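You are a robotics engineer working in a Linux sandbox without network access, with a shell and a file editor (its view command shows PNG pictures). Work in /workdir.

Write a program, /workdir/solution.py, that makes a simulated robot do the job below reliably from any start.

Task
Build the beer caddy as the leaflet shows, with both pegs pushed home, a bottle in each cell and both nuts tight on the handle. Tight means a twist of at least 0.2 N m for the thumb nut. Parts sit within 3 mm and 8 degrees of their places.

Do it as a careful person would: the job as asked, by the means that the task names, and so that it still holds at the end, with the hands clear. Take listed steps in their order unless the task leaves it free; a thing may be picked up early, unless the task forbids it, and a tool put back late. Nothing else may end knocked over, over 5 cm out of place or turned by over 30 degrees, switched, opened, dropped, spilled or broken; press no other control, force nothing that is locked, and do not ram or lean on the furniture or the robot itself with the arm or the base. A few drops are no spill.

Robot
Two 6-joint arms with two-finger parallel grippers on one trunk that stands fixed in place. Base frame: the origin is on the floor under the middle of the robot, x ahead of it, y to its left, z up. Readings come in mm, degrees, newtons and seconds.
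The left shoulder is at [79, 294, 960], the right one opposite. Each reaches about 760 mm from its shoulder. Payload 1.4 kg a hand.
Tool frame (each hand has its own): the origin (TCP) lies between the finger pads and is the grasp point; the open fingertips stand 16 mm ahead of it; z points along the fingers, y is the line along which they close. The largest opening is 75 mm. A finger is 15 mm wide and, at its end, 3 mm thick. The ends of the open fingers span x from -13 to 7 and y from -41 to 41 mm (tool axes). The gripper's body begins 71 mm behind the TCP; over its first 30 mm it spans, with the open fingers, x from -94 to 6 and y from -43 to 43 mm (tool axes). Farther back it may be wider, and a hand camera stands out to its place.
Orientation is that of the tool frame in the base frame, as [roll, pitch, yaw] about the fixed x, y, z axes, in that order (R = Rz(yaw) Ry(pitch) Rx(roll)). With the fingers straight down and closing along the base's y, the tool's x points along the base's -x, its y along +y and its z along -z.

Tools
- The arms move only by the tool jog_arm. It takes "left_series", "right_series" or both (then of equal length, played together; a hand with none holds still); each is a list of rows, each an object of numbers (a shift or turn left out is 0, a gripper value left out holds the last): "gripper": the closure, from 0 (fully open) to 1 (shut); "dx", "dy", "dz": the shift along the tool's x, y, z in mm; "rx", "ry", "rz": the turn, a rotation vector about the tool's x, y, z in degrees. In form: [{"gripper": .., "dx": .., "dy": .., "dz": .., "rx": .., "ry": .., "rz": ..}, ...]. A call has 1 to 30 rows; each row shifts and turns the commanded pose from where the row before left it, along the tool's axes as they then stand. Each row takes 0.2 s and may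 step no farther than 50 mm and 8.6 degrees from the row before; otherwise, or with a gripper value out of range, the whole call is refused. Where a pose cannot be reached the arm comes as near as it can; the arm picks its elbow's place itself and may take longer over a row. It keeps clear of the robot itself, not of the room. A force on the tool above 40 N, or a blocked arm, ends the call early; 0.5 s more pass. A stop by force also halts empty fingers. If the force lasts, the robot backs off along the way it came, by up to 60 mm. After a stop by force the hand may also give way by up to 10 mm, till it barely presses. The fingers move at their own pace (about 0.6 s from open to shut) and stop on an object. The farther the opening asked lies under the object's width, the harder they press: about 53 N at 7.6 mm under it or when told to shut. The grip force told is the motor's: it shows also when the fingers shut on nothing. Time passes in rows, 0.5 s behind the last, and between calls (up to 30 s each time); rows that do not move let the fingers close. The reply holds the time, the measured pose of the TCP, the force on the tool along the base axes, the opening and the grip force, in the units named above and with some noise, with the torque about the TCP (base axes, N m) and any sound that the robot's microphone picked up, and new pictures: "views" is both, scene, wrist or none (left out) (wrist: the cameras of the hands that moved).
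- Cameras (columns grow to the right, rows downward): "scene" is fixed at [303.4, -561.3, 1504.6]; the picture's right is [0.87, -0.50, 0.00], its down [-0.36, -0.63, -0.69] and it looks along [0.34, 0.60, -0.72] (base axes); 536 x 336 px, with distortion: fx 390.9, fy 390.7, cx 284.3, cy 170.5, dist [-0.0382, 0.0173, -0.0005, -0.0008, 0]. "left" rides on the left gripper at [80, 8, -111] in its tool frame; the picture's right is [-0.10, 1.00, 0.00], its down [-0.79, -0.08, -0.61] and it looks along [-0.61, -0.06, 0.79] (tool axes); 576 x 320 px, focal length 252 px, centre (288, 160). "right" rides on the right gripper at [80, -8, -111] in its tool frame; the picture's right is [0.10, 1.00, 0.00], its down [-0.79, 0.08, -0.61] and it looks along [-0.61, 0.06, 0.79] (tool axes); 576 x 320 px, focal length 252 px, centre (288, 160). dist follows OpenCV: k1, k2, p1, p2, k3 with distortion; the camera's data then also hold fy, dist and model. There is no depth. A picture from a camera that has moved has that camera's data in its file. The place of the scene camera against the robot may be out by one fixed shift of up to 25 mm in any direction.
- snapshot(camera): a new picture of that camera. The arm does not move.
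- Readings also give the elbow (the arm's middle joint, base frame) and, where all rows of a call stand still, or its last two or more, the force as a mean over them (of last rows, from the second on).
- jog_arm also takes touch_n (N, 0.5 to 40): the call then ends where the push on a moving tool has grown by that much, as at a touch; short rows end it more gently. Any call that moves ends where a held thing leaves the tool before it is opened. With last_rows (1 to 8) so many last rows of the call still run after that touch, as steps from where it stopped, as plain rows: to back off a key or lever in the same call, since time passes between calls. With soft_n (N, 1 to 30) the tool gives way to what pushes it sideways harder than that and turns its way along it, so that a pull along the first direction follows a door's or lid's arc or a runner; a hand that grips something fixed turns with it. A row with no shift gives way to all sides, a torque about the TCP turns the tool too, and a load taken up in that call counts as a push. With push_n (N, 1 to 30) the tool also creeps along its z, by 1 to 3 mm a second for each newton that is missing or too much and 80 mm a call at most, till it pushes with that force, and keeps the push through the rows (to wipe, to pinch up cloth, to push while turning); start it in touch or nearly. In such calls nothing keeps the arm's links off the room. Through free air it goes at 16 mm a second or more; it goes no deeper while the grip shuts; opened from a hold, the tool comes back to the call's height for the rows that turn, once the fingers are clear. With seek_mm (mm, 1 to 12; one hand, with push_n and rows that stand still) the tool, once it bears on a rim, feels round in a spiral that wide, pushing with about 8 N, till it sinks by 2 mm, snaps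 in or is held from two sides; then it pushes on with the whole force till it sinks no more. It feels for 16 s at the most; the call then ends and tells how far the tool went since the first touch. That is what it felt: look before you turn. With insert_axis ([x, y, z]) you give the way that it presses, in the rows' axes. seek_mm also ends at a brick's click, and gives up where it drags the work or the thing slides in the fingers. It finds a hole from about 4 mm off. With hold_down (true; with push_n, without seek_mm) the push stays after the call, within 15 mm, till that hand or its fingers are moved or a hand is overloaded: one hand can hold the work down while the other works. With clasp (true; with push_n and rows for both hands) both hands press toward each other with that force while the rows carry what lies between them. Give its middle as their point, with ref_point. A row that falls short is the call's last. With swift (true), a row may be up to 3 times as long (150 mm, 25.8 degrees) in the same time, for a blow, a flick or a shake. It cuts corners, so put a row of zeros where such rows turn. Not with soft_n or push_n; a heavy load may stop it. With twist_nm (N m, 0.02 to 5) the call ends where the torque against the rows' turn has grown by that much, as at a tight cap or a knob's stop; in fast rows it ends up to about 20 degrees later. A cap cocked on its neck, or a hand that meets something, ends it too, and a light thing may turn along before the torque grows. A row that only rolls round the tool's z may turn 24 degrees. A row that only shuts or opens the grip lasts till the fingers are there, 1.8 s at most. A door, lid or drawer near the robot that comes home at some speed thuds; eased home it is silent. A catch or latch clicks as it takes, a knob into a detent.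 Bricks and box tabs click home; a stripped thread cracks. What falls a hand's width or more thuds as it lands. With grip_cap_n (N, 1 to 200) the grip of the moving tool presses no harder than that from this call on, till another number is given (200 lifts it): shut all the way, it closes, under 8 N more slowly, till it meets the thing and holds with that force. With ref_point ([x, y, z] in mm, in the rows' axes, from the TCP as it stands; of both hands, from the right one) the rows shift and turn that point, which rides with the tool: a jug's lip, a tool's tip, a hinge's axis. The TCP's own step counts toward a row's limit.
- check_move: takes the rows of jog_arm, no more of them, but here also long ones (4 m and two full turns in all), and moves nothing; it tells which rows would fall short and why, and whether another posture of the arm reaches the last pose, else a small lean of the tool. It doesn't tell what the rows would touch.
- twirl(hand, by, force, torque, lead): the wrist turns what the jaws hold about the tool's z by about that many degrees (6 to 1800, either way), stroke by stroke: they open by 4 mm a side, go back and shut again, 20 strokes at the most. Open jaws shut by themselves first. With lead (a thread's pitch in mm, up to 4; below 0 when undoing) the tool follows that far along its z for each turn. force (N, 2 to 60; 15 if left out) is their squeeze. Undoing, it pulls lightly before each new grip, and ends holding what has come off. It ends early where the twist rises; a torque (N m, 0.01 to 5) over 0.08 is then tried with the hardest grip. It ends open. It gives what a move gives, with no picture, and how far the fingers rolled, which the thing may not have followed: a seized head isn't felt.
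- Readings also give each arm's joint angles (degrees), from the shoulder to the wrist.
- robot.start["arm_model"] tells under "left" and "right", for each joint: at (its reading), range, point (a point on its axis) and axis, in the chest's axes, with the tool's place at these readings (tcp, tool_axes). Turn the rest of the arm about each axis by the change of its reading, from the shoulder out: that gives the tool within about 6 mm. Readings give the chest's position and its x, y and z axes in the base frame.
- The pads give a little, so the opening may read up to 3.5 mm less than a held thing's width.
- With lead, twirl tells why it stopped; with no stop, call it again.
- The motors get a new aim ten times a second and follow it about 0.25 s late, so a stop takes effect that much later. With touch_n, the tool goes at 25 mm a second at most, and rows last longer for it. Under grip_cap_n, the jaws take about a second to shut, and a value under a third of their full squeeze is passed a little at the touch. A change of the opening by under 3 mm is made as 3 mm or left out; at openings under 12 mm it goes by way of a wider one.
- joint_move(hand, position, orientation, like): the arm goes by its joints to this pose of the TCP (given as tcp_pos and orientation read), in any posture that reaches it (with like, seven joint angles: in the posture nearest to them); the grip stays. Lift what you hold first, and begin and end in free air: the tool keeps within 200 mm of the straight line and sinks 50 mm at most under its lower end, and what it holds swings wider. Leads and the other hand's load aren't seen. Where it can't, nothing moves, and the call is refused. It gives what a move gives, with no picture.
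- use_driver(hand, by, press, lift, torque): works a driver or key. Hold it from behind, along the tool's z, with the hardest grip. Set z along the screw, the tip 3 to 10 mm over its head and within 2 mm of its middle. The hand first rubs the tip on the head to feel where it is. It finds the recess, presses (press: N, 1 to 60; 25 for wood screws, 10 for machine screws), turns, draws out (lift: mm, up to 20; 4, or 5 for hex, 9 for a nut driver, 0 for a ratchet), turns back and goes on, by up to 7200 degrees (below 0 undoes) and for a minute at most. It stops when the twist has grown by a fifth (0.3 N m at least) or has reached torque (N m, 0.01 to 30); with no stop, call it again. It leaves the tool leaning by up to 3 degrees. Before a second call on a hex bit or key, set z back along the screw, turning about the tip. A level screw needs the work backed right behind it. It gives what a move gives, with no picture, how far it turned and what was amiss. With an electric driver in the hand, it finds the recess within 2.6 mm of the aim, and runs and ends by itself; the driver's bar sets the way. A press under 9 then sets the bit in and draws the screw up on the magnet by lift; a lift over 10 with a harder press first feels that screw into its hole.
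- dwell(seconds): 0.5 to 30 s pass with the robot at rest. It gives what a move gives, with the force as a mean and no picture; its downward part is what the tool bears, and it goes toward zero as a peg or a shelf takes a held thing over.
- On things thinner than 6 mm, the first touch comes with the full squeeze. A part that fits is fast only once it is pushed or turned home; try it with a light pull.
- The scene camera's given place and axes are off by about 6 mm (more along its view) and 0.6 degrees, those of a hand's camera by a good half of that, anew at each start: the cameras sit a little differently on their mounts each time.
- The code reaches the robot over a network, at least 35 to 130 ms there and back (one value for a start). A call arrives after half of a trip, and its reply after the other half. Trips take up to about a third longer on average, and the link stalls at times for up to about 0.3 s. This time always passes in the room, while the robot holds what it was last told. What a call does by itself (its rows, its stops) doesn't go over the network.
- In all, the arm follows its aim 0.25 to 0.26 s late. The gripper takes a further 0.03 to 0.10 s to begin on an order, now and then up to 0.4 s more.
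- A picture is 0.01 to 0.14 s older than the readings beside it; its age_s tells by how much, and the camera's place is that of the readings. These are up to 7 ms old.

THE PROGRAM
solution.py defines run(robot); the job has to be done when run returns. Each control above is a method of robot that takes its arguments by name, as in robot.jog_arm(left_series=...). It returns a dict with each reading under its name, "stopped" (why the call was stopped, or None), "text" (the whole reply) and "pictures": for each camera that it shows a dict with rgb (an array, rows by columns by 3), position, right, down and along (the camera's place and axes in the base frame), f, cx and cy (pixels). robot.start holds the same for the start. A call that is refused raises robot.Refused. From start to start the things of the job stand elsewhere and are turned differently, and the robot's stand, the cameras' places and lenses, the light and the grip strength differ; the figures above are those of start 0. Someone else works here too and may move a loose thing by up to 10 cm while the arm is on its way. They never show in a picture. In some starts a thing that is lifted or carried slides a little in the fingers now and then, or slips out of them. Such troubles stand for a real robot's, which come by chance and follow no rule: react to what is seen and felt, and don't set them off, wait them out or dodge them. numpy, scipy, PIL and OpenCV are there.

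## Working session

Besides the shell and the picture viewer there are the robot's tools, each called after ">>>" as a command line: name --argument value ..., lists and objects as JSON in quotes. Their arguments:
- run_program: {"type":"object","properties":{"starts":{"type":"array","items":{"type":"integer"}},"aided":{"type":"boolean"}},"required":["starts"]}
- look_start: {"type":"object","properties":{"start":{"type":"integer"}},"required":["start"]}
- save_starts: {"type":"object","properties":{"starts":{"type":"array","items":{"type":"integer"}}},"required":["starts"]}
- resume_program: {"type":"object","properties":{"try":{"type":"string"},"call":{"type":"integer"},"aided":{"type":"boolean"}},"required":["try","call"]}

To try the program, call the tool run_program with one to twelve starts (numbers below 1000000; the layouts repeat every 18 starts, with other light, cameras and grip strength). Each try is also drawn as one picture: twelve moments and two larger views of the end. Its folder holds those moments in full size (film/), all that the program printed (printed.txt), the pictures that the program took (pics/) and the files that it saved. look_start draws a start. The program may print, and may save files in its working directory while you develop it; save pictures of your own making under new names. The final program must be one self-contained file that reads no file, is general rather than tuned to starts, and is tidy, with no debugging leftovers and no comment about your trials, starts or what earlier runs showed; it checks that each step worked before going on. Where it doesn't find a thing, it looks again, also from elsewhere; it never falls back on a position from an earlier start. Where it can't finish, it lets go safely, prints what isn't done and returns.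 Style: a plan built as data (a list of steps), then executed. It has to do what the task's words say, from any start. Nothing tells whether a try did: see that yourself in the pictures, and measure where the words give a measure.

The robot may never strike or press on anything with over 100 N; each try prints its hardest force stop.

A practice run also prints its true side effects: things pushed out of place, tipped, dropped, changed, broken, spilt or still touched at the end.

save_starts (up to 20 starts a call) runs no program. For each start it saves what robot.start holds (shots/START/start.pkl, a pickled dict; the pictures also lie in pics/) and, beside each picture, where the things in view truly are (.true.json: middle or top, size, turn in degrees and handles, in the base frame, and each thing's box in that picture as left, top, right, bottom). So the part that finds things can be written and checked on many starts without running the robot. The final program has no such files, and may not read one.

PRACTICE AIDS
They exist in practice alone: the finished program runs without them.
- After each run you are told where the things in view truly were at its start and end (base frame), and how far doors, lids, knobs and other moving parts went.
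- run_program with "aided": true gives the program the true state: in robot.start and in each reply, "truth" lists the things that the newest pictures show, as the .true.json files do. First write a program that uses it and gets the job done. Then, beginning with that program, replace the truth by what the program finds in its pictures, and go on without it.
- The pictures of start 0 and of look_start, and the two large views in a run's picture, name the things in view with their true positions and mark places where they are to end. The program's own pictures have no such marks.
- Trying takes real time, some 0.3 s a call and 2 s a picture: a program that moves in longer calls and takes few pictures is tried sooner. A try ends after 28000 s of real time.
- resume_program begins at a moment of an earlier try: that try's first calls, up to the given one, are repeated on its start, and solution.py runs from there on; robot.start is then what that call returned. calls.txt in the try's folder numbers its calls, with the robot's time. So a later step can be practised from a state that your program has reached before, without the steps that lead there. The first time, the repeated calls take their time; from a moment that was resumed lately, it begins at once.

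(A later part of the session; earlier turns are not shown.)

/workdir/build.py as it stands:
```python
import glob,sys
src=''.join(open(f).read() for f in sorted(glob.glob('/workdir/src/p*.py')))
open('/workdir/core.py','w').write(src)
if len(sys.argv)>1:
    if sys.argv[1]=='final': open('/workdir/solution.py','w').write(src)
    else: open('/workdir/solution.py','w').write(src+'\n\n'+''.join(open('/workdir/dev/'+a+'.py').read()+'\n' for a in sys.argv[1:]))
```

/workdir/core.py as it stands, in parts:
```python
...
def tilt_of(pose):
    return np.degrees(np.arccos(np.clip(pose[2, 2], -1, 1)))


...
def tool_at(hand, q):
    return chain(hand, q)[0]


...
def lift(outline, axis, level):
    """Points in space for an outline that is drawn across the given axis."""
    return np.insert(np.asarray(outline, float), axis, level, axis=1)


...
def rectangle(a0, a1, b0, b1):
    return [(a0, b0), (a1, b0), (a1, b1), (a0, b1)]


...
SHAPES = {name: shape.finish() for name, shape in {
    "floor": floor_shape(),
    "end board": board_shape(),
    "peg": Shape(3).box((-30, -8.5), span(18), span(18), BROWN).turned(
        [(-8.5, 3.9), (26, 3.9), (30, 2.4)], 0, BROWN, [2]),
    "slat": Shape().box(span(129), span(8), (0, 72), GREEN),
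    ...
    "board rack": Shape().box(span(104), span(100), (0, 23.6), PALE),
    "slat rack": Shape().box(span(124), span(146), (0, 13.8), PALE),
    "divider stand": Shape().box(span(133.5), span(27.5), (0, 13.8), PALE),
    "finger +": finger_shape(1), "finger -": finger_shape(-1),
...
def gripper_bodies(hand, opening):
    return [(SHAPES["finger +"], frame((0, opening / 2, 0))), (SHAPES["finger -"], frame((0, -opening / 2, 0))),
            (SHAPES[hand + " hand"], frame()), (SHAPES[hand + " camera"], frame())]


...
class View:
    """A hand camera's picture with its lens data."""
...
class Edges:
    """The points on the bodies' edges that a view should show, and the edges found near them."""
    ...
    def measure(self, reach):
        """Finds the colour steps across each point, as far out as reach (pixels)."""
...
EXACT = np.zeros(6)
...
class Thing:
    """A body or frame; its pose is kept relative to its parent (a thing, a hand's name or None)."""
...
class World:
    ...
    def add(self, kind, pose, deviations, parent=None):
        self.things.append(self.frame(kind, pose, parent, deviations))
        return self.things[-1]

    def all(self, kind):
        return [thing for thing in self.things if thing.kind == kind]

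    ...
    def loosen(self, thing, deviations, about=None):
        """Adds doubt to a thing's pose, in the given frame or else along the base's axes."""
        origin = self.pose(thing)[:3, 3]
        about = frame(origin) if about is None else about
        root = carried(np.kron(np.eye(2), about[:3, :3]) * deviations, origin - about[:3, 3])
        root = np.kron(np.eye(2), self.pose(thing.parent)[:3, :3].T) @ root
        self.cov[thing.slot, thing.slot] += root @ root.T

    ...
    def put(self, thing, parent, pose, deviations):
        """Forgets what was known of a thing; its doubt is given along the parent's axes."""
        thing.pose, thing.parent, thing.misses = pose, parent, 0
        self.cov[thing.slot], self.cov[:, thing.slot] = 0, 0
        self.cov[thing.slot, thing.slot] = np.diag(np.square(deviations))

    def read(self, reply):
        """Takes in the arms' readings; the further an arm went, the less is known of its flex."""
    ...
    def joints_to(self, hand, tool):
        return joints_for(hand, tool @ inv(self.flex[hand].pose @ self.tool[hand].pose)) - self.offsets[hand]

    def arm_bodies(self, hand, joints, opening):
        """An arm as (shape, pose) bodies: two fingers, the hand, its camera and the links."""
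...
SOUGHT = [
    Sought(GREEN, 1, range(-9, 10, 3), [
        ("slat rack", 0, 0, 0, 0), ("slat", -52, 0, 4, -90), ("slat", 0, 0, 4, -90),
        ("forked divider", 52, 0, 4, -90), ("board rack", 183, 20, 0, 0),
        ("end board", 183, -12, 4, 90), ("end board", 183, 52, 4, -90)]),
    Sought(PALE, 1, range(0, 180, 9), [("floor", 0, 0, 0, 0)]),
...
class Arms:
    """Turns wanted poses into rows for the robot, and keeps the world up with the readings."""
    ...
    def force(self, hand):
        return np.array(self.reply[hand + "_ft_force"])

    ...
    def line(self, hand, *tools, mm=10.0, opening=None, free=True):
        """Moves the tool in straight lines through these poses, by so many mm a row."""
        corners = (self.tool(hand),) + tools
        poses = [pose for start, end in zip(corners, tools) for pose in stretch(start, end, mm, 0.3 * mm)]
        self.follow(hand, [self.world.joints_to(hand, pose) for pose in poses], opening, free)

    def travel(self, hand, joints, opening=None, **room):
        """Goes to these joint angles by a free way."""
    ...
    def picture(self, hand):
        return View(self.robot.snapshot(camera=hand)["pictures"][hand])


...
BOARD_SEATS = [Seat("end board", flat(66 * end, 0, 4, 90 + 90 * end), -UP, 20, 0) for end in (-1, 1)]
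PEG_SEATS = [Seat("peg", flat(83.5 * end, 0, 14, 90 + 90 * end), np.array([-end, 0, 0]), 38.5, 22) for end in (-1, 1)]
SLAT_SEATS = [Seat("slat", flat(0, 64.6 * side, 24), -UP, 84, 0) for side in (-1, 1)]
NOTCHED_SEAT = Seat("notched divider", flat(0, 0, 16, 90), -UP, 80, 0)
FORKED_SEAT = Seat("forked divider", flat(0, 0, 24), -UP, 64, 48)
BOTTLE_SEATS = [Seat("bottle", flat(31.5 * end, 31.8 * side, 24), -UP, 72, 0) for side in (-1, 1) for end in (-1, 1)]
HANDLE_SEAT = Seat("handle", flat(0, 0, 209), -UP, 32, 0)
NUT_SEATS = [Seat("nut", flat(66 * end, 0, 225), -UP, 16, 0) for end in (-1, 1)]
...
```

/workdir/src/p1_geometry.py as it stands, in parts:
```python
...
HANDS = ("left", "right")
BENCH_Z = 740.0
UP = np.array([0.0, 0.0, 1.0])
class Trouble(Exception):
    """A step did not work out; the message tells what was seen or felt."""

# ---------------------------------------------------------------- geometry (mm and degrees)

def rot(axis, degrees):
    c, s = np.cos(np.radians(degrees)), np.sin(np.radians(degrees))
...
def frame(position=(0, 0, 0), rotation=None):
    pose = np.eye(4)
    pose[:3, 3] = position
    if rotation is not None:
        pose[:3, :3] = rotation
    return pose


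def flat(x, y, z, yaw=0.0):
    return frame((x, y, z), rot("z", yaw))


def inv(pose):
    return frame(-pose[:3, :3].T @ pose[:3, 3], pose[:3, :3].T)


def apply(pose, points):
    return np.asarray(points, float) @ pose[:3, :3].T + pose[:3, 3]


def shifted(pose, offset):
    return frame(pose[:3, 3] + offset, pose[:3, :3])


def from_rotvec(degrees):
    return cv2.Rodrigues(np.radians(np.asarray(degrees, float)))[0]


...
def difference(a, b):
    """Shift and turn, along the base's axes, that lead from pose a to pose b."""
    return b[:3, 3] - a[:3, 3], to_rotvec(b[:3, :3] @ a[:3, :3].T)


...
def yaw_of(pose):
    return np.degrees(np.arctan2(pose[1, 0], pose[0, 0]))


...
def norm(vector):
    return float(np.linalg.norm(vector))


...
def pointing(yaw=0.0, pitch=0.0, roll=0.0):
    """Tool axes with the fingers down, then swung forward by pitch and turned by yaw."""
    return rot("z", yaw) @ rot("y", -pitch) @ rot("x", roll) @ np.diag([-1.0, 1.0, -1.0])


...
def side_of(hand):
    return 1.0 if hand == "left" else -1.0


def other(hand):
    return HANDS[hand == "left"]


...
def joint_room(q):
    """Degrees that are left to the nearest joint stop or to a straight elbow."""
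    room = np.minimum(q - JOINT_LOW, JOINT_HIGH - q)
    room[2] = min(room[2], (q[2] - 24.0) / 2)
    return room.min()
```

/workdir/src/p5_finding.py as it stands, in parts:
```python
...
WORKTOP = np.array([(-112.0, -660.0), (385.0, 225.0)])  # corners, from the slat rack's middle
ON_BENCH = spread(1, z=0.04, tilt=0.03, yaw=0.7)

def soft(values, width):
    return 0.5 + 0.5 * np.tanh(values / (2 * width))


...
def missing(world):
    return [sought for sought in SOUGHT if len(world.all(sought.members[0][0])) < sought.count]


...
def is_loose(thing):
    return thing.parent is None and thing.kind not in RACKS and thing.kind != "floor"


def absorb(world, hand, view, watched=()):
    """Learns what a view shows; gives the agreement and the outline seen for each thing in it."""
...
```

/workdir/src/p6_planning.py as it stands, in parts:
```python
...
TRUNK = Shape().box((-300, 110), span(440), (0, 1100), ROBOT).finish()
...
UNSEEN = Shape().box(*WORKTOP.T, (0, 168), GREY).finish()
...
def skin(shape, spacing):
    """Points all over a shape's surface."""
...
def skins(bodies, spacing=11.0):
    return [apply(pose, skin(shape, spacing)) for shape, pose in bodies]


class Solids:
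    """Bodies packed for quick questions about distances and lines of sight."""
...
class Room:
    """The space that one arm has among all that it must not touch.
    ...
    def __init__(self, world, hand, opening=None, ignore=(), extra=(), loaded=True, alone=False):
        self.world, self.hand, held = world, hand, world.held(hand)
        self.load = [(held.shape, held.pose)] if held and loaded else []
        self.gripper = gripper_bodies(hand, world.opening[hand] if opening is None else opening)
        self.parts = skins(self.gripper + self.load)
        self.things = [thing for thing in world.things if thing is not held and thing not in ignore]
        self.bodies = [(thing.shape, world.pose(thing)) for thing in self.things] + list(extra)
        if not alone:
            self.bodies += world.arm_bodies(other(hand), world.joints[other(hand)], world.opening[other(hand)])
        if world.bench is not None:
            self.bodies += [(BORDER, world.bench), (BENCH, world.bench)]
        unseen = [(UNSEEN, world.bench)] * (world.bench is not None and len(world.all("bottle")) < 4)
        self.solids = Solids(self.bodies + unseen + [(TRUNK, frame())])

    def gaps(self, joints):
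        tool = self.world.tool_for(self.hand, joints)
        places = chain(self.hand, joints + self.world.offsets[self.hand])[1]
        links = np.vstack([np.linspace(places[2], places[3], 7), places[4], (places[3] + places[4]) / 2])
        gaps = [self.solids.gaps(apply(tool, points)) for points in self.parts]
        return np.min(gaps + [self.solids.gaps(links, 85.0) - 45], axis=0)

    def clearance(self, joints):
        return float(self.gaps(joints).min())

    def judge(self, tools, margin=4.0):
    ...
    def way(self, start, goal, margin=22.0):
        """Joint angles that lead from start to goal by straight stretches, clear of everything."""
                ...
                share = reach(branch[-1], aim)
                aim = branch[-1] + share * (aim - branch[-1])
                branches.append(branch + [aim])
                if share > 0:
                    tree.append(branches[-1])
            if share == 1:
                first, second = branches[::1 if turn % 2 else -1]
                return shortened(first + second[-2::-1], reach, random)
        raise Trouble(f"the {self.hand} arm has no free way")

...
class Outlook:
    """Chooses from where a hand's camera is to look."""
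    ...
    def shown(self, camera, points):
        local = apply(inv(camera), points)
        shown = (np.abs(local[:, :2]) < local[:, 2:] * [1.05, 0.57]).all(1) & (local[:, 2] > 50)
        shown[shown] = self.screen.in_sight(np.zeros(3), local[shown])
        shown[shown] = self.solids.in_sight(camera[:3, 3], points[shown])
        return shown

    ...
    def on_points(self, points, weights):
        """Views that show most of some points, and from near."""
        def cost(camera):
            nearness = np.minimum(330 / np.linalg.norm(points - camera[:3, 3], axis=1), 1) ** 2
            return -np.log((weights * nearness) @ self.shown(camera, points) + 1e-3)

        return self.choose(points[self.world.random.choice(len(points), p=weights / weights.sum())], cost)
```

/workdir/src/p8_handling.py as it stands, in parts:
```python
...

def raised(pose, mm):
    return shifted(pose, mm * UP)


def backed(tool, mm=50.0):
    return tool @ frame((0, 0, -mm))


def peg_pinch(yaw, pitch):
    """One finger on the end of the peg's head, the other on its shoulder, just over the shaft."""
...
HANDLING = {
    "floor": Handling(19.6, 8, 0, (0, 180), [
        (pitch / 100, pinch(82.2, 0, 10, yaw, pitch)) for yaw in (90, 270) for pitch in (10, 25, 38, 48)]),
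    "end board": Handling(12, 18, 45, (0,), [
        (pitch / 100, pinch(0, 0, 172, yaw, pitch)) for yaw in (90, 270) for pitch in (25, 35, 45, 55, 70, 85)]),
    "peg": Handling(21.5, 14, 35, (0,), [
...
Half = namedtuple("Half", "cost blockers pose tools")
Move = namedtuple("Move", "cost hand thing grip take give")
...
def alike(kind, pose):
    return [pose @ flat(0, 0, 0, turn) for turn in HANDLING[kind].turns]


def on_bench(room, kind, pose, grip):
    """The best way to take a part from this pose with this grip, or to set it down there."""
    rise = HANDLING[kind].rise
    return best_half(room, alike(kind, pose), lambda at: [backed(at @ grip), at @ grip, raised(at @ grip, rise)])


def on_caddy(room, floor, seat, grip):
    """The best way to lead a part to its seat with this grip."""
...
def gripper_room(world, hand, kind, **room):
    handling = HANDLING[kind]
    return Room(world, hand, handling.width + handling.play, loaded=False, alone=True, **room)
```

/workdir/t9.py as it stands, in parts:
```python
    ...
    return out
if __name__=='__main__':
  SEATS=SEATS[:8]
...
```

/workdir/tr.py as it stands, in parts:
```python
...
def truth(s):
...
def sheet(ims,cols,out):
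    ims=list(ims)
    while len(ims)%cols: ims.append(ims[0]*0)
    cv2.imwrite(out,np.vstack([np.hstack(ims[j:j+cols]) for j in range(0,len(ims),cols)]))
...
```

```bash
cd /workdir; python - <<'E'
s=open('src/p8_handling.py').read()
s+='''

def stock(world, kind):
    """The parts of a kind that are not yet on the caddy."""
    return [thing for thing in world.all(kind) if thing.seat is None]


def members(world, floor):
    return [floor] + [thing for thing in world.things if thing.parent is floor]


def moves_to(world, seat, floor_pose, things, **room):
    """The ways to take one of these things to a seat, cheapest first; for None, only the way in counts."""
    moves = []
    for hand in HANDS:
        space = gripper_room(world, hand, seat.kind, **room)
        for cost, grip in HANDLING[seat.kind].grips:
            give = on_caddy(space, floor_pose, seat, grip)
            for thing in things if give.cost < np.inf else ():
                space.overlook(thing)
                take = Half(0, [], None, []) if thing is None else on_bench(space, seat.kind, world.pose(thing), grip)
                space.overlook(None)
                blockers = [blocker for blocker in give.blockers if blocker is not thing]
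                total = cost + take.cost + give.cost - 3 * (len(give.blockers) - len(blockers))
                moves.append(Move(total, hand, thing, grip, take, give._replace(blockers=blockers)))
    return sorted((move for move in moves if move.cost < np.inf), key=lambda move: move.cost)


def rehearse(world, floor, site, seats):
    """The best move to each of the seats if the caddy stood at a site, as far as there is one."""
    caddy = members(world, floor)
    built = [(thing.shape, site @ inv(world.pose(floor)) @ world.pose(thing)) for thing in caddy]
    gone, best = caddy + [thing for thing in world.things if is_loose(thing)], []
    for seat in seats:
        racked = [thing for thing in stock(world, seat.kind) if thing not in gone]
        moves = moves_to(world, seat, site, racked or [None], ignore=gone, extra=built)
        if not moves:
            break
        best.append(moves[0])
        gone, built = gone + [moves[0].thing], built + [(SHAPES[seat.kind], site @ seat.pose)]
    return best


def hand_bodies(hand, kind, tools):
    handling = HANDLING[kind]
    return [(shape, tool @ pose) for tool in tools
            for shape, pose in gripper_bodies(hand, handling.width + handling.play)]


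def sites_for(world, floor, seats):
    """Places for the caddy, best first, from which most of the next seats can be served."""
    caddy, now, found = members(world, floor), world.pose(floor), []
    others = [thing for thing in world.things if thing not in caddy]
    solids, loose = Solids([(thing.shape, world.pose(thing)) for thing in others]), list(map(is_loose, others))
    nearest = max(world.bench[0, 3] + WORKTOP[0, 0] + 85, 365)

    def judge(place):
        site = flat(max(place[0], nearest), place[1], BENCH_Z, place[2])
        close = solids.gaps(apply(site, skin(floor.shape, 11.0))) < 14
        if not (close & ~np.array(loose)).any():
            moves = rehearse(world, floor, site, seats)
            cost = sum(move.cost - 2.4 for move in moves) + 2.5 * (len(moves) < len(seats)) + 0.4 * close.sum()
            if moves:
                found.append((cost + norm(site[:3, 3] - now[:3, 3]) / 250, tuple(place), site))

    for _ in range(36):
        judge(world.random.uniform([nearest - 30, world.bench[1, 3] - 310, 88], [nearest + 60, world.bench[1, 3] - 170, 138]))
    for _ in range(30 * bool(found)):
        best = sorted(found, key=lambda entry: entry[0])[world.random.integers(min(2, len(found)))]
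        judge(best[1] + world.random.normal(size=3) * [12, 12, 5])
    return [site for *_, site in sorted(found, key=lambda entry: entry[0])]


def slides_to(world, floor, site):
    """The ways to slide the caddy to a site, held by a board or by the wall beyond an empty mortise."""
    caddy, now, moves = members(world, floor), world.pose(floor), []
    boards = [thing for thing in caddy if thing.kind == "end board"]
    others = [thing for thing in world.things if thing not in caddy]
    solids = Solids([(thing.shape, world.pose(thing)) for thing in others])
    points = np.vstack(skins([(thing.shape, inv(now) @ world.pose(thing)) for thing in caddy]))
    for goal, lead in itertools.product(alike("floor", site), (1.0, 2.0, 0.5)):
        shift, turn = difference(now, goal)
        path = [frame(now[:3, 3] + share * shift, from_rotvec(share ** lead * turn) @ now[:3, :3])
                for share in np.linspace(0, 1, 9)]
        gaps = np.array([solids.gaps(apply(pose, points)) for pose in path])
        swept = [thing for thing, gap in zip(others, gaps.T) if gap[1:].min() < min(12, gap[0] - 1)]
        if norm(turn) > 130 or not all(map(is_loose, swept)):
            continue
        for hand, thing in itertools.product(HANDS, boards or [floor]):
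            room = gripper_room(world, hand, thing.kind, ignore=caddy)
            alone = gripper_room(world, hand, thing.kind, ignore=others + [thing])
            for (cost, grip), held in itertools.product(HANDLING[thing.kind].grips, alike(thing.kind, world.pose(thing))):
                tools = [pose @ inv(now) @ held @ grip for pose in path]
                tools = [backed(tools[0])] + tools + [backed(tools[-1])]
                reach, blockers = room.judge(tools[:1] + tools[1::2] + tools[-1:])
                if reach < np.inf and alone.judge(tools[:2])[0] < np.inf:
                    blockers = blockers + [blocker for blocker in swept if blocker not in blockers]
                    cost += reach + 3 * len(swept) + norm(turn) / 200 + 0.1 * (lead != 1)
                    moves.append(Move(cost, hand, thing, grip, Half(0, blockers, held, tools), Half(0, [], path, tools)))
    return sorted(moves, key=lambda move: move.cost)


def parking_for(world, thing, taboo, uses, needed):
    """A move that sets a thing down clear of the taboo bodies, where one of its later moves can take it.

    uses are those moves; needed tells that the thing is moved for their sake alone."""
    kind, pose, random = thing.kind, world.pose(thing), world.random
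    rooms = {hand: gripper_room(world, hand, kind, ignore=[thing]) for hand in HANDS}
    takes = [Move(cost + take.cost, hand, thing, grip, take, None) for hand in HANDS for cost, grip in HANDLING[kind].grips
             for take in [on_bench(rooms[hand], kind, pose, grip)] if take.cost < np.inf]
    takes = sorted(takes, key=lambda move: move.cost)[:5]
    things, taboo = Solids(rooms["left"].bodies[:-1]), Solids(list(taboo) + [(TRUNK, frame())])
    points, (low, high) = skin(thing.shape, 11.0), WORKTOP + [(18, 0), (0, 0)]
    best, tried = Move(np.inf, *[None] * 5), 0
    for turn in range(3000 * bool(takes)):
        spot = world.bench @ flat(*random.uniform(low, high), 0, random.uniform(0, 360))
        spot = flat(*spot[:2, 3], pose[2, 3], yaw_of(spot))
        placed = apply(spot, points)
        if (apply(inv(world.bench), placed)[:, 0].min() < low[0] or things.gaps(placed).min() < 30 - turn / 200
                or taboo.gaps(placed).min() < 14):
            continue
        later = min([use.cost - uses[0].cost + on_bench(rooms[use.hand], kind, spot, use.grip).cost for use in uses[:6]]
                    + [np.inf if needed else 4.0])
        for move in takes:
            if move.cost + later + 0.45 < best.cost:
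                give = on_bench(rooms[move.hand], kind, spot, move.grip)
                cost = move.cost + give.cost + later + norm(spot[:3, 3] - pose[:3, 3]) / 1000
                if cost < best.cost and not give.blockers:
                    best = move._replace(cost=cost, give=give)
        tried += 1
        if tried > 60 and best.cost < np.inf or tried > 400:
            break
    if best.cost == np.inf:
        raise Trouble(f"there is no place to which the {kind} can be moved")
    return best
'''
open('src/p8_handling.py','w').write(s)
s=open('src/p6_planning.py').read()
s=s.replace('''        self.solids = Solids(self.bodies + unseen + [(TRUNK, frame())])

''','''        self.solids = Solids(self.bodies + unseen + [(TRUNK, frame())])
        self.overlooked = None

    def overlook(self, thing):
        """Until further notice, this thing is the one to be touched."""
        self.overlooked = self.things.index(thing) if thing in self.things else None

''')
s=s.replace('''        gaps = [self.solids.gaps(apply(tool, points)) for points in self.parts]
        return np.min(gaps + [self.solids.gaps(links, 85.0) - 45], axis=0)
''','''        gaps = [self.solids.gaps(apply(tool, points)) for points in self.parts]
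        gaps = np.min(gaps + [self.solids.gaps(links, 85.0) - 45], axis=0)
        if self.overlooked is not None:
            gaps[self.overlooked] = gaps.max()
        return gaps
''')
s=s.replace('''        unseen = [(UNSEEN, world.bench)] * (world.bench is not None and len(world.all("bottle")) < 4)
''','''        unseen = [(UNSEEN, world.bench)] * (len(world.all("bottle")) < 4)
        if world.bench is None:
            unseen = [(UNSEEN, raised(AHEAD, 75))]
''')
open('src/p6_planning.py','w').write(s)
s=open('src/p8_handling.py').read()
s=s.replace('''def raised(pose, mm):
    return shifted(pose, mm * UP)


def backed(tool, mm=50.0):
    return tool @ frame((0, 0, -mm))


''','')
open('src/p8_handling.py','w').write(s)
s=open('src/p1_geometry.py').read()
s=s.replace('''def from_rotvec''','''def raised(pose, mm):
    return shifted(pose, mm * UP)


def backed(tool, mm=50.0):
    return tool @ frame((0, 0, -mm))


def from_rotvec''',1)
open('src/p1_geometry.py','w').write(s)
s=open('src/p5_finding.py').read()
s=s.replace('''ON_BENCH =''','''AHEAD = flat(390, 290, BENCH_Z)  # until that rack is found: puts the worktop squarely before the robot
ON_BENCH =''')
open('src/p5_finding.py','w').write(s)
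E
cat > src/p9_bench.py <<'E'


# ---------------------------------------------------------------- work on the bench

GRIPPED = np.array([1.2, 0.25, 1.2, 0.4, 1.2, 0.4])  # doubt about a part in the fingers, along the tool's axes
SLID = np.array([1.5, 0.02, 1.5, 0.05, 2.0, 0.05])
GRID = lift(np.mgrid[WORKTOP[0, 0] + 15:WORKTOP[1, 0]:24, WORKTOP[0, 1]:WORKTOP[1, 1]:24].reshape(2, -1).T, 2, 12)


class Changed(Exception):
    """The things are not as the plan had them; it has to be made anew."""


class Bench:
    """Finds, takes, moves and sets down things."""

    def __init__(self, robot):
        self.arms = Arms(robot)
        self.world = self.arms.world
        self.unseen = np.ones(len(GRID))
        self.reserved, self.uses = [], {}
        for hand in HANDS + HANDS:
            self.look(hand, view=View(robot.start["pictures"][hand]))

    @property
    def floor(self):
        return self.world.all("floor")[0]

    def look(self, hand, watched=(), view=None):
        world = self.world
        scores = absorb(world, hand, view or self.arms.picture(hand), watched)
        if world.bench is not None:
            camera, points = world.pose(world.camera[hand]), apply(world.bench, GRID)
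            nearness = np.minimum(300 / np.linalg.norm(points - camera[:3, 3], axis=1), 1) ** 2
            self.unseen *= 1 - 0.8 * nearness * Outlook(world, hand).shown(camera, points)
        return scores

    def go(self, hand, choices, opening=None, **room):
        """Takes an arm to the first of some sets of joint angles to which there is a way."""
        for joints in choices[:3]:
            try:
                return self.arms.travel(hand, joints, opening, **room)
            except NoWay:
                continue
        raise NoWay(f"the {hand} arm has no free way")

    def rest(self, hand):
        pose = frame((265, 320 * side_of(hand), 1050), pointing(-25 * side_of(hand), 18))
        joints = self.world.joints_to(hand, pose)
        if norm(joints - self.world.joints[hand]) > 8:
            self.arms.travel(hand, joints)
            self.look(hand)

    def reach(self, hand, tools, opening=None, **room):
        """Takes the tool to the first of some poses, with the other arm clear of them all."""
        world, idle = self.world, other(hand)
        joints = [world.joints_to(hand, tool) for tool in tools]
        space = Room(world, hand, opening, **room)
        arm = slice(len(space.bodies) - 9, len(space.bodies) - 2)
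        if min(space.gaps(angles)[arm].min() for angles in [*np.linspace(world.joints[hand], joints[0], 8), *joints]) < 30:
            self.rest(idle)
        self.arms.travel(hand, joints[0], opening, **room)

    def find_all(self):
        """Looks about, first where it has seen least, until no part is missing."""
        world = self.world
        for turn in range(16):
            if not missing(world):
                return
            points = apply(AHEAD if world.bench is None else world.bench, GRID)
            free = [hand for hand in HANDS if not world.held(hand)]
            weights = {hand: self.unseen * soft(side_of(hand) * points[:, 1] + 60, 50) for hand in free}
            hand = max(free, key=lambda hand: weights[hand].sum() * world.random.uniform(0.6, 1))
            views = Outlook(world, hand).on_points(points, weights[hand] ** 2)
            if views:
                self.go(hand, views)
                self.look(hand)
        if missing(world):
            raise Trouble("not found: " + ", ".join(sought.members[-1][0] for sought in missing(world)))

    def lose(self, thing):
        """Gives up a thing's place; it will be looked for, first round where it was."""
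        away = np.linalg.norm(apply(self.world.bench, GRID) - self.world.pose(thing)[:3, 3], axis=1)
        self.unseen = np.maximum(self.unseen, 0.15 + np.exp(-(away / 120) ** 2))
        if thing in self.world.things:
            self.world.things.remove(thing)

    def confirm(self, hand, thing):
        """Looks at a thing that is about to be taken, allowing that it may have been moved."""
        world, view = self.world, self.arms.picture(hand)
        loose = thing.parent is None
        for width in (1, 7):
            if loose:
                world.loosen(thing, ON_BENCH * [width, width, 1, 1, 1, 1.5 * width])
            agreement, outline = self.look(hand, [thing], view).get(thing, (1, 0))
            if thing in world.things and (agreement > 0.5 or outline < 5 or not loose):
                return
            if thing not in world.things:
                break
        self.lose(thing)
        self.look(hand, view=view)
        raise Changed(f"the {thing.kind} is not where it was")

    def grasp(self, move):
        """Shuts the fingers on the thing of a move."""
        world, arms, hand, thing = self.world, self.arms, move.hand, move.thing
        handling = HANDLING[thing.kind]
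        turn = inv(world.pose(thing)) @ min(alike(thing.kind, world.pose(thing)),
                                            key=lambda pose: norm(difference(pose, move.take.pose)[1]))
        self.reach(hand, move.take.tools, handling.width + handling.play)
        for mm in (20, 0):
            self.confirm(hand, thing)
            tool = world.pose(thing) @ turn @ move.grip
            shift, twist = difference(move.take.tools[1], tool)
            if norm(shift) > 9 or norm(twist) > 9:
                raise Changed(f"the {thing.kind} has been moved")
            arms.line(hand, *([backed(tool, 42)] * (mm > 0)), backed(tool, mm), mm=8 if mm else 4, free=mm > 0)
        width = arms.grip(hand, 0)
        if not handling.width - 4.5 < width < handling.width + 2:
            arms.grip(hand, handling.width + handling.play)
            arms.line(hand, backed(arms.tool(hand), 45))
            raise Changed(f"the fingers shut to {width:.1f} mm instead of holding the {thing.kind}")
        return turn

    def take(self, move):
        """Takes a thing and lifts it free."""
        world, arms, hand, thing = self.world, self.arms, move.hand, move.thing
        turn = self.grasp(move)
        shift, twist = difference(frame(), inv(arms.tool(hand)) @ world.pose(thing) @ turn @ move.grip)
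        pose = frame(shift * [1, 0, 1], from_rotvec(twist * [0, 1, 0])) @ inv(move.grip)
        world.put(thing, world.tool[hand], pose, EXACT)
        world.loosen(thing, GRIPPED, arms.tool(hand))
        arms.line(hand, raised(arms.tool(hand), HANDLING[thing.kind].rise), mm=6, free=False)
        self.look(hand)

    def let_go(self, hand, kind, mm=45):
        """Opens the fingers and draws them back as far as the arm has room."""
        world, arms, handling = self.world, self.arms, HANDLING[kind]
        arms.grip(hand, handling.width + handling.play)
        room, tool = Room(world, hand), arms.tool(hand)
        ways = [backed(tool, mm), raised(backed(tool, 0.6 * mm), 0.6 * mm), raised(tool, mm), backed(tool, 25)]
        clear = [min(joint_room(joints) * 4, room.clearance(joints), 10)
                 for joints in (world.joints_to(hand, way) for way in ways)]
        arms.line(hand, ways[int(np.argmax(clear))], mm=8, free=False)

    def set_down(self, move):
        world, arms, hand, thing = self.world, self.arms, move.hand, move.thing
        spot = move.give.pose
        self.reach(hand, [raised(spot, HANDLING[thing.kind].rise) @ inv(thing.pose), *move.give.tools])
        world.loosen(thing, SLID, arms.tool(hand))
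        self.look(hand)
        arms.line(hand, raised(spot, 8) @ inv(thing.pose), mm=8)
        arms.line(hand, raised(spot, -1.5) @ inv(thing.pose), mm=3, free=False)
        there = world.pose(thing)
        world.put(thing, None, flat(*there[:2, 3], spot[2, 3], yaw_of(there)), ON_BENCH * [3, 3, 1, 1, 1, 4])
        self.let_go(hand, thing.kind)
        self.look(hand, [thing])

    def park(self, thing, taboo=(), uses=None, depth=0):
        """Moves a thing out of the way, or to where one of the given moves can take it."""
        later = uses or self.uses.get(thing.kind, [])
        move = parking_for(self.world, thing, self.reserved + list(taboo), later, uses is not None)
        if move.take.blockers and depth < 3:
            bodies = hand_bodies(move.hand, thing.kind, move.take.tools)
            return self.park(move.take.blockers[0], list(taboo) + bodies, depth=depth + 1)
        self.take(move)
        self.set_down(move)

    def reserve(self, site, seats):
        """Notes the space that the hands will need round the caddy, and the grips that suit its seats."""
        world, floor = self.world, self.floor
        self.reserved, self.uses = [(floor.shape, site)], {}
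        built = [(thing.shape, site @ inv(world.pose(floor)) @ world.pose(thing)) for thing in members(world, floor)]
        gone = members(world, floor) + [thing for thing in world.things if is_loose(thing)]
        for seat in seats:
            moves = moves_to(world, seat, site, [None], ignore=gone + stock(world, seat.kind), extra=built)
            for move in moves[:1]:
                self.reserved += hand_bodies(move.hand, seat.kind, move.give.tools[::2])
            self.uses[seat.kind] = sorted(self.uses.get(seat.kind, []) + moves[:3], key=lambda move: move.cost)
            built = built + [(SHAPES[seat.kind], site @ seat.pose)]
        self.reserved += built

    def slide(self, move):
        """Slides the caddy along the path of a move."""
        world, arms, hand, floor = self.world, self.arms, move.hand, self.floor
        self.grasp(move)
        in_hand, path = inv(arms.tool(hand)) @ world.pose(floor), move.give.pose
        arms.line(hand, *(pose @ inv(path[0]) @ world.pose(floor) @ inv(in_hand) for pose in path[1:]), mm=9, free=False)
        there = arms.tool(hand) @ in_hand
        flip = 180 * (len(members(world, floor)) == 1 and yaw_of(there) < 0)
        world.put(floor, None, flat(*there[:2, 3], BENCH_Z, yaw_of(there) + flip), ON_BENCH * [4, 4, 1, 1, 1, 3])
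        self.let_go(hand, move.thing.kind)
        self.look(hand)

    def move_caddy(self, seats):
        """Brings the caddy to where the arms can serve the next seats, clearing its path first."""
        world = self.world
        sites = sites_for(world, self.floor, [seat for seat in seats if seat.kind != "bottle" and seat.kind != "nut"] or seats)
        site = next((site for site in sites[:12] if slides_to(world, self.floor, site)), None)
        if site is None:
            raise Trouble("there is no place for the caddy that the arms can reach")
        self.reserve(site, seats)
        for _ in range(14):
            try:
                self.find_all()
                moves = slides_to(world, self.floor, site)
                if not moves:
                    break
                if not moves[0].take.blockers:
                    return self.slide(moves[0])
                taboo = hand_bodies(moves[0].hand, moves[0].thing.kind, moves[0].take.tools)
                self.park(moves[0].take.blockers[0], taboo + [(self.floor.shape, pose) for pose in moves[0].give.pose])
            except Changed as change:
                print("Planning anew:", change)
        raise Changed("the caddy's path is not free")
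E
python - <<'E'
s=open('/workdir/src/p1_geometry.py').read()
s=s.replace('''

# ---------------------------------------------------------------- geometry''','''

class NoWay(Trouble):
    """An arm can't get to a pose without touching something."""


# ---------------------------------------------------------------- geometry''',1)
open('/workdir/src/p1_geometry.py','w').write(s)
s=open('/workdir/src/p6_planning.py').read()
s=s.replace('raise Trouble(f"the {self.hand} arm has no free way")','raise NoWay(f"the {self.hand} arm has no free way")')
s=s.replace('''        if not alone:
            self.bodies += world.arm_bodies(other(hand), world.joints[other(hand)], world.opening[other(hand)])
''','''        arm = [] if alone else world.arm_bodies(other(hand), world.joints[other(hand)], world.opening[other(hand)])
        self.other_arm = slice(len(self.bodies), len(self.bodies) + len(arm))
        self.bodies += arm
''')
open('/workdir/src/p6_planning.py','w').write(s)
s=open('/workdir/src/p9_bench.py').read()
s=s.replace('''        arm = slice(len(space.bodies) - 9, len(space.bodies) - 2)
        if min(space.gaps(angles)[arm].min() for angles in [*np.linspace(world.joints[hand], joints[0], 8), *joints]) < 30:
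''','''        passed = [*np.linspace(world.joints[hand], joints[0], 8), *joints]
        if min(space.gaps(angles)[space.other_arm].min() for angles in passed) < 30:
''')
open('/workdir/src/p9_bench.py','w').write(s)
E
python build.py
```

```text
(no output)
```

```bash
cd /workdir; cat > mock.py <<'E'
from tr import *
import core,sys,time
def make(s,cls=None,verbose=False):
    cls=cls or Bench
    class R: start=pickle.load(open(f'/workdir/shots/{s}/start.pkl','rb'))
    class B(cls):
        rows=0; ev=[]
        def look(self,hand,watched=(),view=None): self.rows+=2; return {}
        def confirm(self,hand,thing): pass
        def grasp(self,move):
            self.width=HANDLING[move.thing.kind].width; self.ev.append(move.hand[0]+':'+move.thing.kind.split()[0]); return super().grasp(move)
    b=B(R); w=b.world; A=b.arms; b.ev=[]; tr=truth(s)
    w.bench=[T for n,T in tr if n=='slat rack'][0]
    stand=[T for n,T in tr if n=='divider stand'][0]
    for S,P in((SOUGHT[0],w.bench),(SOUGHT[2],stand)):
        r=w.add(S.members[0][0],P,EXACT)
        for k,*p in S.members[1:]: w.add(k,flat(*p),EXACT,r)
    rnd=np.random.default_rng(s)
    for n,T in tr:
        if n in('floor','bottle','handle','peg','nut'): w.add(n,T@flat(0,0,0,180*(n=='peg')*rnd.integers(2)),EXACT)
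    while missing(w):
        k=missing(w)[0].members[0][0]; P=w.bench@flat(*rnd.uniform([-60,-580],[330,-150]),0)
        if Solids([(t.shape,w.pose(t)) for t in w.things]).gaps(apply(P,skin(SHAPES[k],11.))).min()>35: w.add(k,P,EXACT)
    def steer(hand,way,pushes=None): return list(way),np.zeros(6)
    def send(aims,opening=None,**o):
        for h,a in aims.items():
            b.rows+=len(A.rows(h,a))+3
            if min(map(joint_room,a))<-3: b.ev.append('LIMIT%.0f'%min(map(joint_room,a)))
            w.joints[h]=a[-1]
            if opening is not None:
                w.opening[h]=opening or getattr(b,'width',0)
                for f,way in zip(w.fingers[h],(1,-1)): f.pose=frame((0,way*w.opening[h]/2,0))
    A.steer=steer; A.send=send; A.picture=lambda h:None
    return b
def top(b,title=''):
    w=b.world; im=np.full((480,400,3),255,np.uint8); P=lambda p:np.c_[(p[:,0]-100)*.5,(500-p[:,1])*.5].astype(np.int32)
    for sh,T,c in [(sh,T,(225,225,255)) for sh,T in b.reserved]+[(t.shape,w.pose(t),(0,0,0)) for t in w.things]:
        cv2.polylines(im,[cv2.convexHull(P(apply(T,sh.corners)))],True,c)
    cv2.putText(im,title,(5,20),0,0.7,(0,0,0),2); cv2.rectangle(im,(0,0),(399,479),(0,0,0),1)
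    return im
SEATS=BOARD_SEATS+PEG_SEATS+SLAT_SEATS+[NOTCHED_SEAT,FORKED_SEAT]+BOTTLE_SEATS+[HANDLE_SEAT]+NUT_SEATS
if __name__=='__main__':
    ims=[]
    for s in eval(sys.argv[1]):
        b=make(s); t=time.time()
        try: b.move_caddy(SEATS)
        except (Trouble,Changed) as e: print('FAIL',e)
        F=b.world.pose(b.floor)
        print(s,'%.0fs cpu, %.0fs sim'%(time.time()-t,b.rows*.2),F[:2,3].round(),round(yaw_of(F)),len(rehearse(b.world,b.floor,F,SEATS[:8])),*b.ev,flush=True); ims.append(top(b,str(s)))
    sheet(ims,5,sys.argv[2])
E
export OMP_NUM_THREADS=1; (python mock.py "range(0,9)" v/a.png > v/o1.txt 2>&1 &  python mock.py "range(9,18)" v/b.png > v/o2.txt 2>&1; wait); cat v/o1.txt v/o2.txt
```

```text
0 17s cpu, 54s sim [407.  87.] 115 8 l:handle l:floor
1 25s cpu, 130s sim [435. 105.] 121 8 l:handle l:nut l:peg r:nut l:floor
2 17s cpu, 76s sim [385.  13.] 111 8 l:handle l:nut r:floor
3 15s cpu, 55s sim [365.  47.] 118 8 l:handle l:floor
4 17s cpu, 48s sim [365. 111.] 126 8 r:peg l:floor
5 22s cpu, 75s sim [365.  12.] 106 8 l:handle l:bottle r:floor
6 12s cpu, 83s sim [435.  17.] 111 4 l:handle r:nut r:floor
7 39s cpu, 78s sim [413.  96.] 126 8 l:bottle r:nut r:nut l:floor
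8 9s cpu, 51s sim [407.   5.] 133 8 l:peg r:floor
9 18s cpu, 127s sim [435.  61.] 118 8 l:bottle r:peg l:handle l:nut r:floor
10 19s cpu, 49s sim [409. 109.] 123 8 l:handle l:floor
FAIL the right arm has no free way
11 17s cpu, 2s sim [602. -29.] -108 4 r:peg
12 30s cpu, 95s sim [417.  92.] 111 8 l:bottle l:peg l:nut l:floor
13 17s cpu, 68s sim [407.   5.] 133 8 l:handle l:bottle l:floor
14 15s cpu, 49s sim [365.  12.] 106 8 l:handle l:floor
15 17s cpu, 71s sim [407.   5.] 133 8 l:handle l:bottle l:floor
16 18s cpu, 58s sim [403.  98.] 119 8 l:handle l:floor
17 14s cpu, 48s sim [367.  95.] 121 8 l:handle l:floor
```

```bash
cd /workdir; python - <<'E'
s=open('/workdir/src/p9_bench.py').read()
s=s.replace('''        self.arms.travel(hand, joints[0], opening, **room)

    def find_all''','''        try:
            self.arms.travel(hand, joints[0], opening, **room)
        except NoWay:
            self.rest(idle)
            self.arms.travel(hand, joints[0], opening, **room)

    def find_all''')
open('/workdir/src/p9_bench.py','w').write(s)
E
cat > dev/log.py <<'E'
import pickle,time,sys,os,traceback
np.set_printoptions(precision=2,suppress=True,linewidth=200)
LOGF=open('log.txt','w')
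def log(*a): print(*a,file=LOGF,flush=True)
class Proxy:
    def __init__(s,r,n=0): s.r=r; s.n=n; s.start=r.start; s.Refused=r.Refused; s.t=r.start.get('time',0); s.last={}
    def __getattr__(s,k):
        f=getattr(s.r,k)
        def g(**kw):
            out=f(**kw); s.n+=1; s.t=out.get('time',s.t); s.last=out
            if out.get('stopped'): log('   STOP',s.n,out['stopped'])
            for l in out['text'].split('\n'):
                if 'sound' in l.lower() or 'hear' in l.lower(): log('   SOUND',s.n,l)
            return out
        return g
def _draw(w,hand,view,s=1.5):
    things,bodies=w.bodies(hand)
    E=Edges(view,w.pose(w.camera[hand]),bodies,list(range(len(things))))
    im=cv2.resize(view.rgb[:,:,::-1].copy(),None,fx=s,fy=s,interpolation=cv2.INTER_CUBIC)
    if len(E.pixel):
        E.measure(3); ch=np.arange(len(E.pixel)); wt=E.nearest(ch,ch*0.,0.9)[1]
        for p,x in zip(E.pixel,wt):
            cv2.circle(im,tuple(np.round(((p+0.5)*s-0.5)*8).astype(int)),7,(0,0,255) if x<0.3 else (0,255,0),-1,cv2.LINE_AA,3)
    return np.ascontiguousarray(im[::-1,::-1])
CALLS=[]
def _dump(o,f):
    import pickle
    class P(pickle.Pickler):
        def persistent_id(s,x):
            if isinstance(x,Shape): return ('S',[k for k,v in SHAPES.items() if v is x][0])
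            if isinstance(x,Proxy): return ('R',)
            if isinstance(x,type) and globals().get(x.__name__) is x and x.__module__==Thing.__module__: return ('C',x.__name__)
    with open(f,'wb') as h: P(h).dump(o)
def _load(f,robot=None):
    class U(pickle.Unpickler):
        def persistent_load(s,p): return SHAPES[p[1]] if p[0]=='S' else robot if p[0]=='R' else globals()[p[1]]
    return U(open(f,'rb')).load()
def save(b,name=''):
    r=b.arms.robot; b.arms.reply={k:v for k,v in b.arms.reply.items() if k!='pictures'}
    _dump((b,r.n),f's{r.n:04d}.pkl'); log(f'== state {r.n} t={r.t} {name}')
def _wrap(cls,name,show):
    f=getattr(cls,name)
    def g(s,*a,**k):
        r=(s.arms if hasattr(s,'arms') else s).robot; log(f'[{r.n} {r.t:.0f}s] {name}',show(*a,**k)); return f(s,*a,**k)
    setattr(cls,name,g)
_look=Bench.look
def look(s,hand,watched=(),view=None):
    view=view or s.arms.picture(hand); r=s.arms.robot; t=time.process_time()
    _dump((s.world,hand,view.rgb,view.f,list(watched)),f'w{r.n:04d}.pkl') if not os.path.exists(f'w{r.n:04d}.pkl') else 0
    sc=_look(s,hand,watched,view)
    log(f'   look {r.n} {hand} {time.process_time()-t:.1f}s',' '.join(f'{t.kind[:6]}:{a:.2f}/{o:.0f}' for t,(a,o) in sc.items() if o>4 and (a<0.6 or t in watched or t.parent in s.world.tool.values())),'| missing',*[m.members[-1][0] for m in missing(s.world)])
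    cv2.imwrite(f'o{r.n:04d}.jpg',_draw(s.world,hand,view),[1,88]); return sc
Bench.look=look
_send=Arms.send
def send(s,aims,opening=None,**o):
    before=dict(s.world.joints); out=_send(s,aims,opening,**o)
    CALLS.append(dict(n=s.robot.n,aims=aims,before=before,after=dict(s.world.joints),opening=opening,held={h:getattr(s.world.held(h),'kind',None) for h in HANDS},reply={k:v for k,v in s.reply.items() if k not in('pictures','text')}))
    return out
Arms.send=send
_follow=Arms.follow
def follow(s,hand,way,opening=None,free=True):
    _follow(s,hand,way,opening,free); CALLS[-1].update(way=list(way),free=free,hand=hand)
    d,t=difference(tool_at(hand,way[-1]),tool_at(hand,s.world.joints[hand]))
    log(f'      move {s.robot.n} {hand} rows {len(way)} err',d.round(1),t.round(1),'F',s.force(hand),'w',s.world.opening[hand])
Arms.follow=follow
_wrap(Bench,'grasp',lambda m:(m.hand,m.thing.kind,m.take.pose[:3,3].round(),round(m.cost,1)))
_wrap(Bench,'set_down',lambda m:(m.give.pose[:3,3].round(),round(yaw_of(m.give.pose))))
_wrap(Bench,'slide',lambda m:(m.give.pose[-1][:3,3].round(),round(yaw_of(m.give.pose[-1]))))
_wrap(Bench,'rest',lambda h:h)
def finish(b):
    pickle.dump(CALLS,open('calls.pkl','wb')); save(b,'end')
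    for t in b.world.things:
        P=b.world.pose(t); log(t.kind,P[:3,3].round(1),round(yaw_of(P),1),round(tilt_of(P),1))
E
cat > dev/e1.py <<'E'
SEATS=BOARD_SEATS+PEG_SEATS+SLAT_SEATS+[NOTCHED_SEAT,FORKED_SEAT]+BOTTLE_SEATS+[HANDLE_SEAT]+NUT_SEATS
def run(robot):
    t=time.time(); b=Bench(Proxy(robot))
    try:
        b.find_all(); save(b,'found'); b.move_caddy(SEATS)
    except Exception as e: log(traceback.format_exc()); print('FAILED',e)
    finish(b); print(time.strftime('%H:%M:%S',time.gmtime(t)),'real %.0f cpu %.0f sim %.0f'%(time.time()-t,time.process_time(),b.arms.robot.t))
E
python build.py log e1
```

```text
(no output)
```

>>> run_program --starts '[0,2,9]'

```text
start 0: the program ran to its end; ended at 82 s after 34 calls; force stops 0; side effects: none; picture: runs/010_start0/film.png
truly, at the start (base frame, mm): caddy floor middle [545.0, 105.0, 752.0], turned -95.0 degrees; end board middle [595.0, 372.0, 862.0], turned -90.0 degrees; locking peg middle [488.0, -77.0, 749.0], turned -64.0 degrees; side slat middle [360.0, 320.0, 780.0], turned -90.0 degrees; end board middle [595.0, 308.0, 862.0], turned 90.0 degrees; locking peg middle [337.0, -39.0, 749.0], turned -96.0 degrees; side slat middle [412.0, 320.0, 780.0], turned -90.0 degrees; notched divider middle [415.0, -205.0, 780.0], turned 0.0 degrees; forked divider middle [464.0, 320.0, 776.0], turned -90.0 degrees; handle bar middle [408.0, 45.0, 748.0], turned -93.0 degrees; stubby bottle middle [608.0, -130.0, 824.0], turned -159.0 degrees; stubby bottle middle [684.0, 173.0, 824.0], turned 79.0 degrees; stubby bottle middle [772.0, -205.0, 824.0], turned -4.0 degrees; stubby bottle middle [610.0, -219.0, 824.0], turned -113.0 degrees; thumb nut middle [649.0, -59.0,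 747.0], turned 141.0 degrees; thumb nut middle [367.0, -151.0, 747.0], turned -162.0 degrees
truly, at the end (base frame, mm): caddy floor middle [396.0, 114.0, 752.0], turned -58.0 degrees; end board middle [595.0, 372.0, 862.0], turned -90.0 degrees; locking peg middle [488.0, -77.0, 749.0], turned -64.0 degrees; side slat middle [360.0, 320.0, 780.0], turned -90.0 degrees; end board middle [595.0, 308.0, 862.0], turned 90.0 degrees; locking peg middle [337.0, -39.0, 749.0], turned -96.0 degrees; side slat middle [412.0, 320.0, 780.0], turned -90.0 degrees; notched divider middle [415.0, -205.0, 780.0], turned 0.0 degrees; forked divider middle [464.0, 320.0, 776.0], turned -90.0 degrees; handle bar middle [415.0, 463.0, 748.0], turned 9.0 degrees; stubby bottle middle [608.0, -130.0, 824.0], turned -159.0 degrees; stubby bottle middle [684.0, 173.0, 824.0], turned 79.0 degrees; stubby bottle middle [772.0, -205.0, 824.0], turned -4.0 degrees; stubby bottle middle [610.0, -219.0, 824.0], turned -113.0 degrees; thumb nut middle [649.0, -59.0, 747.0], turned 141.0 degrees; thumb nut middle [367.0, -151.0, 747.0], turned -162.0 degrees
Planning anew: the handle has been moved
17:04:54 real 95 cpu 21 sim 82

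start 2: the program ran to its end; ended at 142 s after 65 calls; force stops 0; side effects: none; picture: runs/010_start2/film.png
truly, at the start (base frame, mm): caddy floor middle [535.0, 9.0, 752.0], turned -177.0 degrees; end board middle [595.0, 272.0, 862.0], turned -90.0 degrees; locking peg middle [474.0, -229.0, 749.0], turned -107.0 degrees; side slat middle [360.0, 220.0, 780.0], turned -90.0 degrees; end board middle [595.0, 208.0, 862.0], turned 90.0 degrees; locking peg middle [403.0, -201.0, 749.0], turned -63.0 degrees; side slat middle [412.0, 220.0, 780.0], turned -90.0 degrees; notched divider middle [415.0, -305.0, 780.0], turned 0.0 degrees; forked divider middle [464.0, 220.0, 776.0], turned -90.0 degrees; handle bar middle [402.0, -116.0, 748.0], turned 179.0 degrees; stubby bottle middle [649.0, -204.0, 824.0], turned -34.0 degrees; stubby bottle middle [634.0, -344.0, 824.0], turned -158.0 degrees; stubby bottle middle [549.0, -174.0, 824.0], turned -92.0 degrees; stubby bottle middle [549.0, -336.0, 824.0], turned 92.0 degrees; thumb nut middle [539.0, -239.0, 747.0], turned 119.0 degrees; thumb nut middle [368.0, 23.0, 747.0], turned -7.0 degrees
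truly, at the end (base frame, mm): caddy floor middle [388.0, 8.0, 752.0], turned 109.0 degrees; end board middle [595.0, 272.0, 862.0], turned -90.0 degrees; locking peg middle [474.0, -229.0, 749.0], turned -107.0 degrees; side slat middle [360.0, 220.0, 780.0], turned -90.0 degrees; end board middle [595.0, 208.0, 862.0], turned 90.0 degrees; locking peg middle [403.0, -201.0, 749.0], turned -63.0 degrees; side slat middle [412.0, 220.0, 780.0], turned -90.0 degrees; notched divider middle [415.0, -305.0, 780.0], turned 0.0 degrees; forked divider middle [464.0, 220.0, 776.0], turned -90.0 degrees; handle bar middle [523.0, 336.0, 748.0], turned -173.0 degrees; stubby bottle middle [649.0, -204.0, 824.0], turned -34.0 degrees; stubby bottle middle [634.0, -344.0, 824.0], turned -158.0 degrees; stubby bottle middle [549.0, -174.0, 824.0], turned -92.0 degrees; stubby bottle middle [549.0, -336.0, 824.0], turned 92.0 degrees; thumb nut middle [539.0, -239.0, 747.0], turned 119.0 degrees; thumb nut middle [338.0, -146.0, 747.0], turned -15.0 degrees
17:04:56 real 148 cpu 27 sim 142

start 9: the program ran to its end; ended at 81 s after 34 calls; force stops 0; side effects: none; picture: runs/010_start9/film.png
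truly, at the start (base frame, mm): caddy floor middle [655.0, -10.0, 752.0], turned -113.0 degrees; end board middle [645.0, 322.0, 862.0], turned -90.0 degrees; locking peg middle [504.0, -74.0, 749.0], turned -61.0 degrees; side slat middle [410.0, 270.0, 780.0], turned -90.0 degrees; end board middle [645.0, 258.0, 862.0], turned 90.0 degrees; locking peg middle [532.0, -203.0, 749.0], turned -111.0 degrees; side slat middle [462.0, 270.0, 780.0], turned -90.0 degrees; notched divider middle [465.0, -255.0, 780.0], turned 0.0 degrees; forked divider middle [514.0, 270.0, 776.0], turned -90.0 degrees; handle bar middle [507.0, 90.0, 748.0], turned 85.0 degrees; stubby bottle middle [618.0, -190.0, 824.0], turned -4.0 degrees; stubby bottle middle [777.0, -252.0, 824.0], turned 40.0 degrees; stubby bottle middle [375.0, -42.0, 824.0], turned 143.0 degrees; stubby bottle middle [663.0, -285.0, 824.0], turned -135.0 degrees; thumb nut middle [444.0, 112.0, 747.0], turned 65.0 degrees; thumb nut middle [373.0, -122.0, 747.0], turned -117.0 degrees
truly, at the end (base frame, mm): caddy floor middle [655.0, -10.0, 752.0], turned -113.0 degrees; end board middle [645.0, 322.0, 862.0], turned -90.0 degrees; locking peg middle [504.0, -74.0, 749.0], turned -61.0 degrees; side slat middle [410.0, 270.0, 780.0], turned -90.0 degrees; end board middle [645.0, 258.0, 862.0], turned 90.0 degrees; locking peg middle [532.0, -203.0, 749.0], turned -111.0 degrees; side slat middle [462.0, 270.0, 780.0], turned -90.0 degrees; notched divider middle [465.0, -255.0, 780.0], turned 0.0 degrees; forked divider middle [514.0, 270.0, 776.0], turned -90.0 degrees; handle bar middle [507.0, 90.0, 748.0], turned 85.0 degrees; stubby bottle middle [618.0, -190.0, 824.0], turned -4.0 degrees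; stubby bottle middle [777.0, -252.0, 824.0], turned 40.0 degrees; stubby bottle middle [415.0, 402.0, 824.0], turned -157.0 degrees; stubby bottle middle [663.0, -285.0, 824.0], turned -135.0 degrees; thumb nut middle [507.0, 400.0, 747.0], turned 110.0 degrees; thumb nut middle [373.0, -122.0, 747.0], turned -117.0 degrees
FAILED there is no place to which the handle can be moved
17:04:53 real 100 cpu 26 sim 81
```

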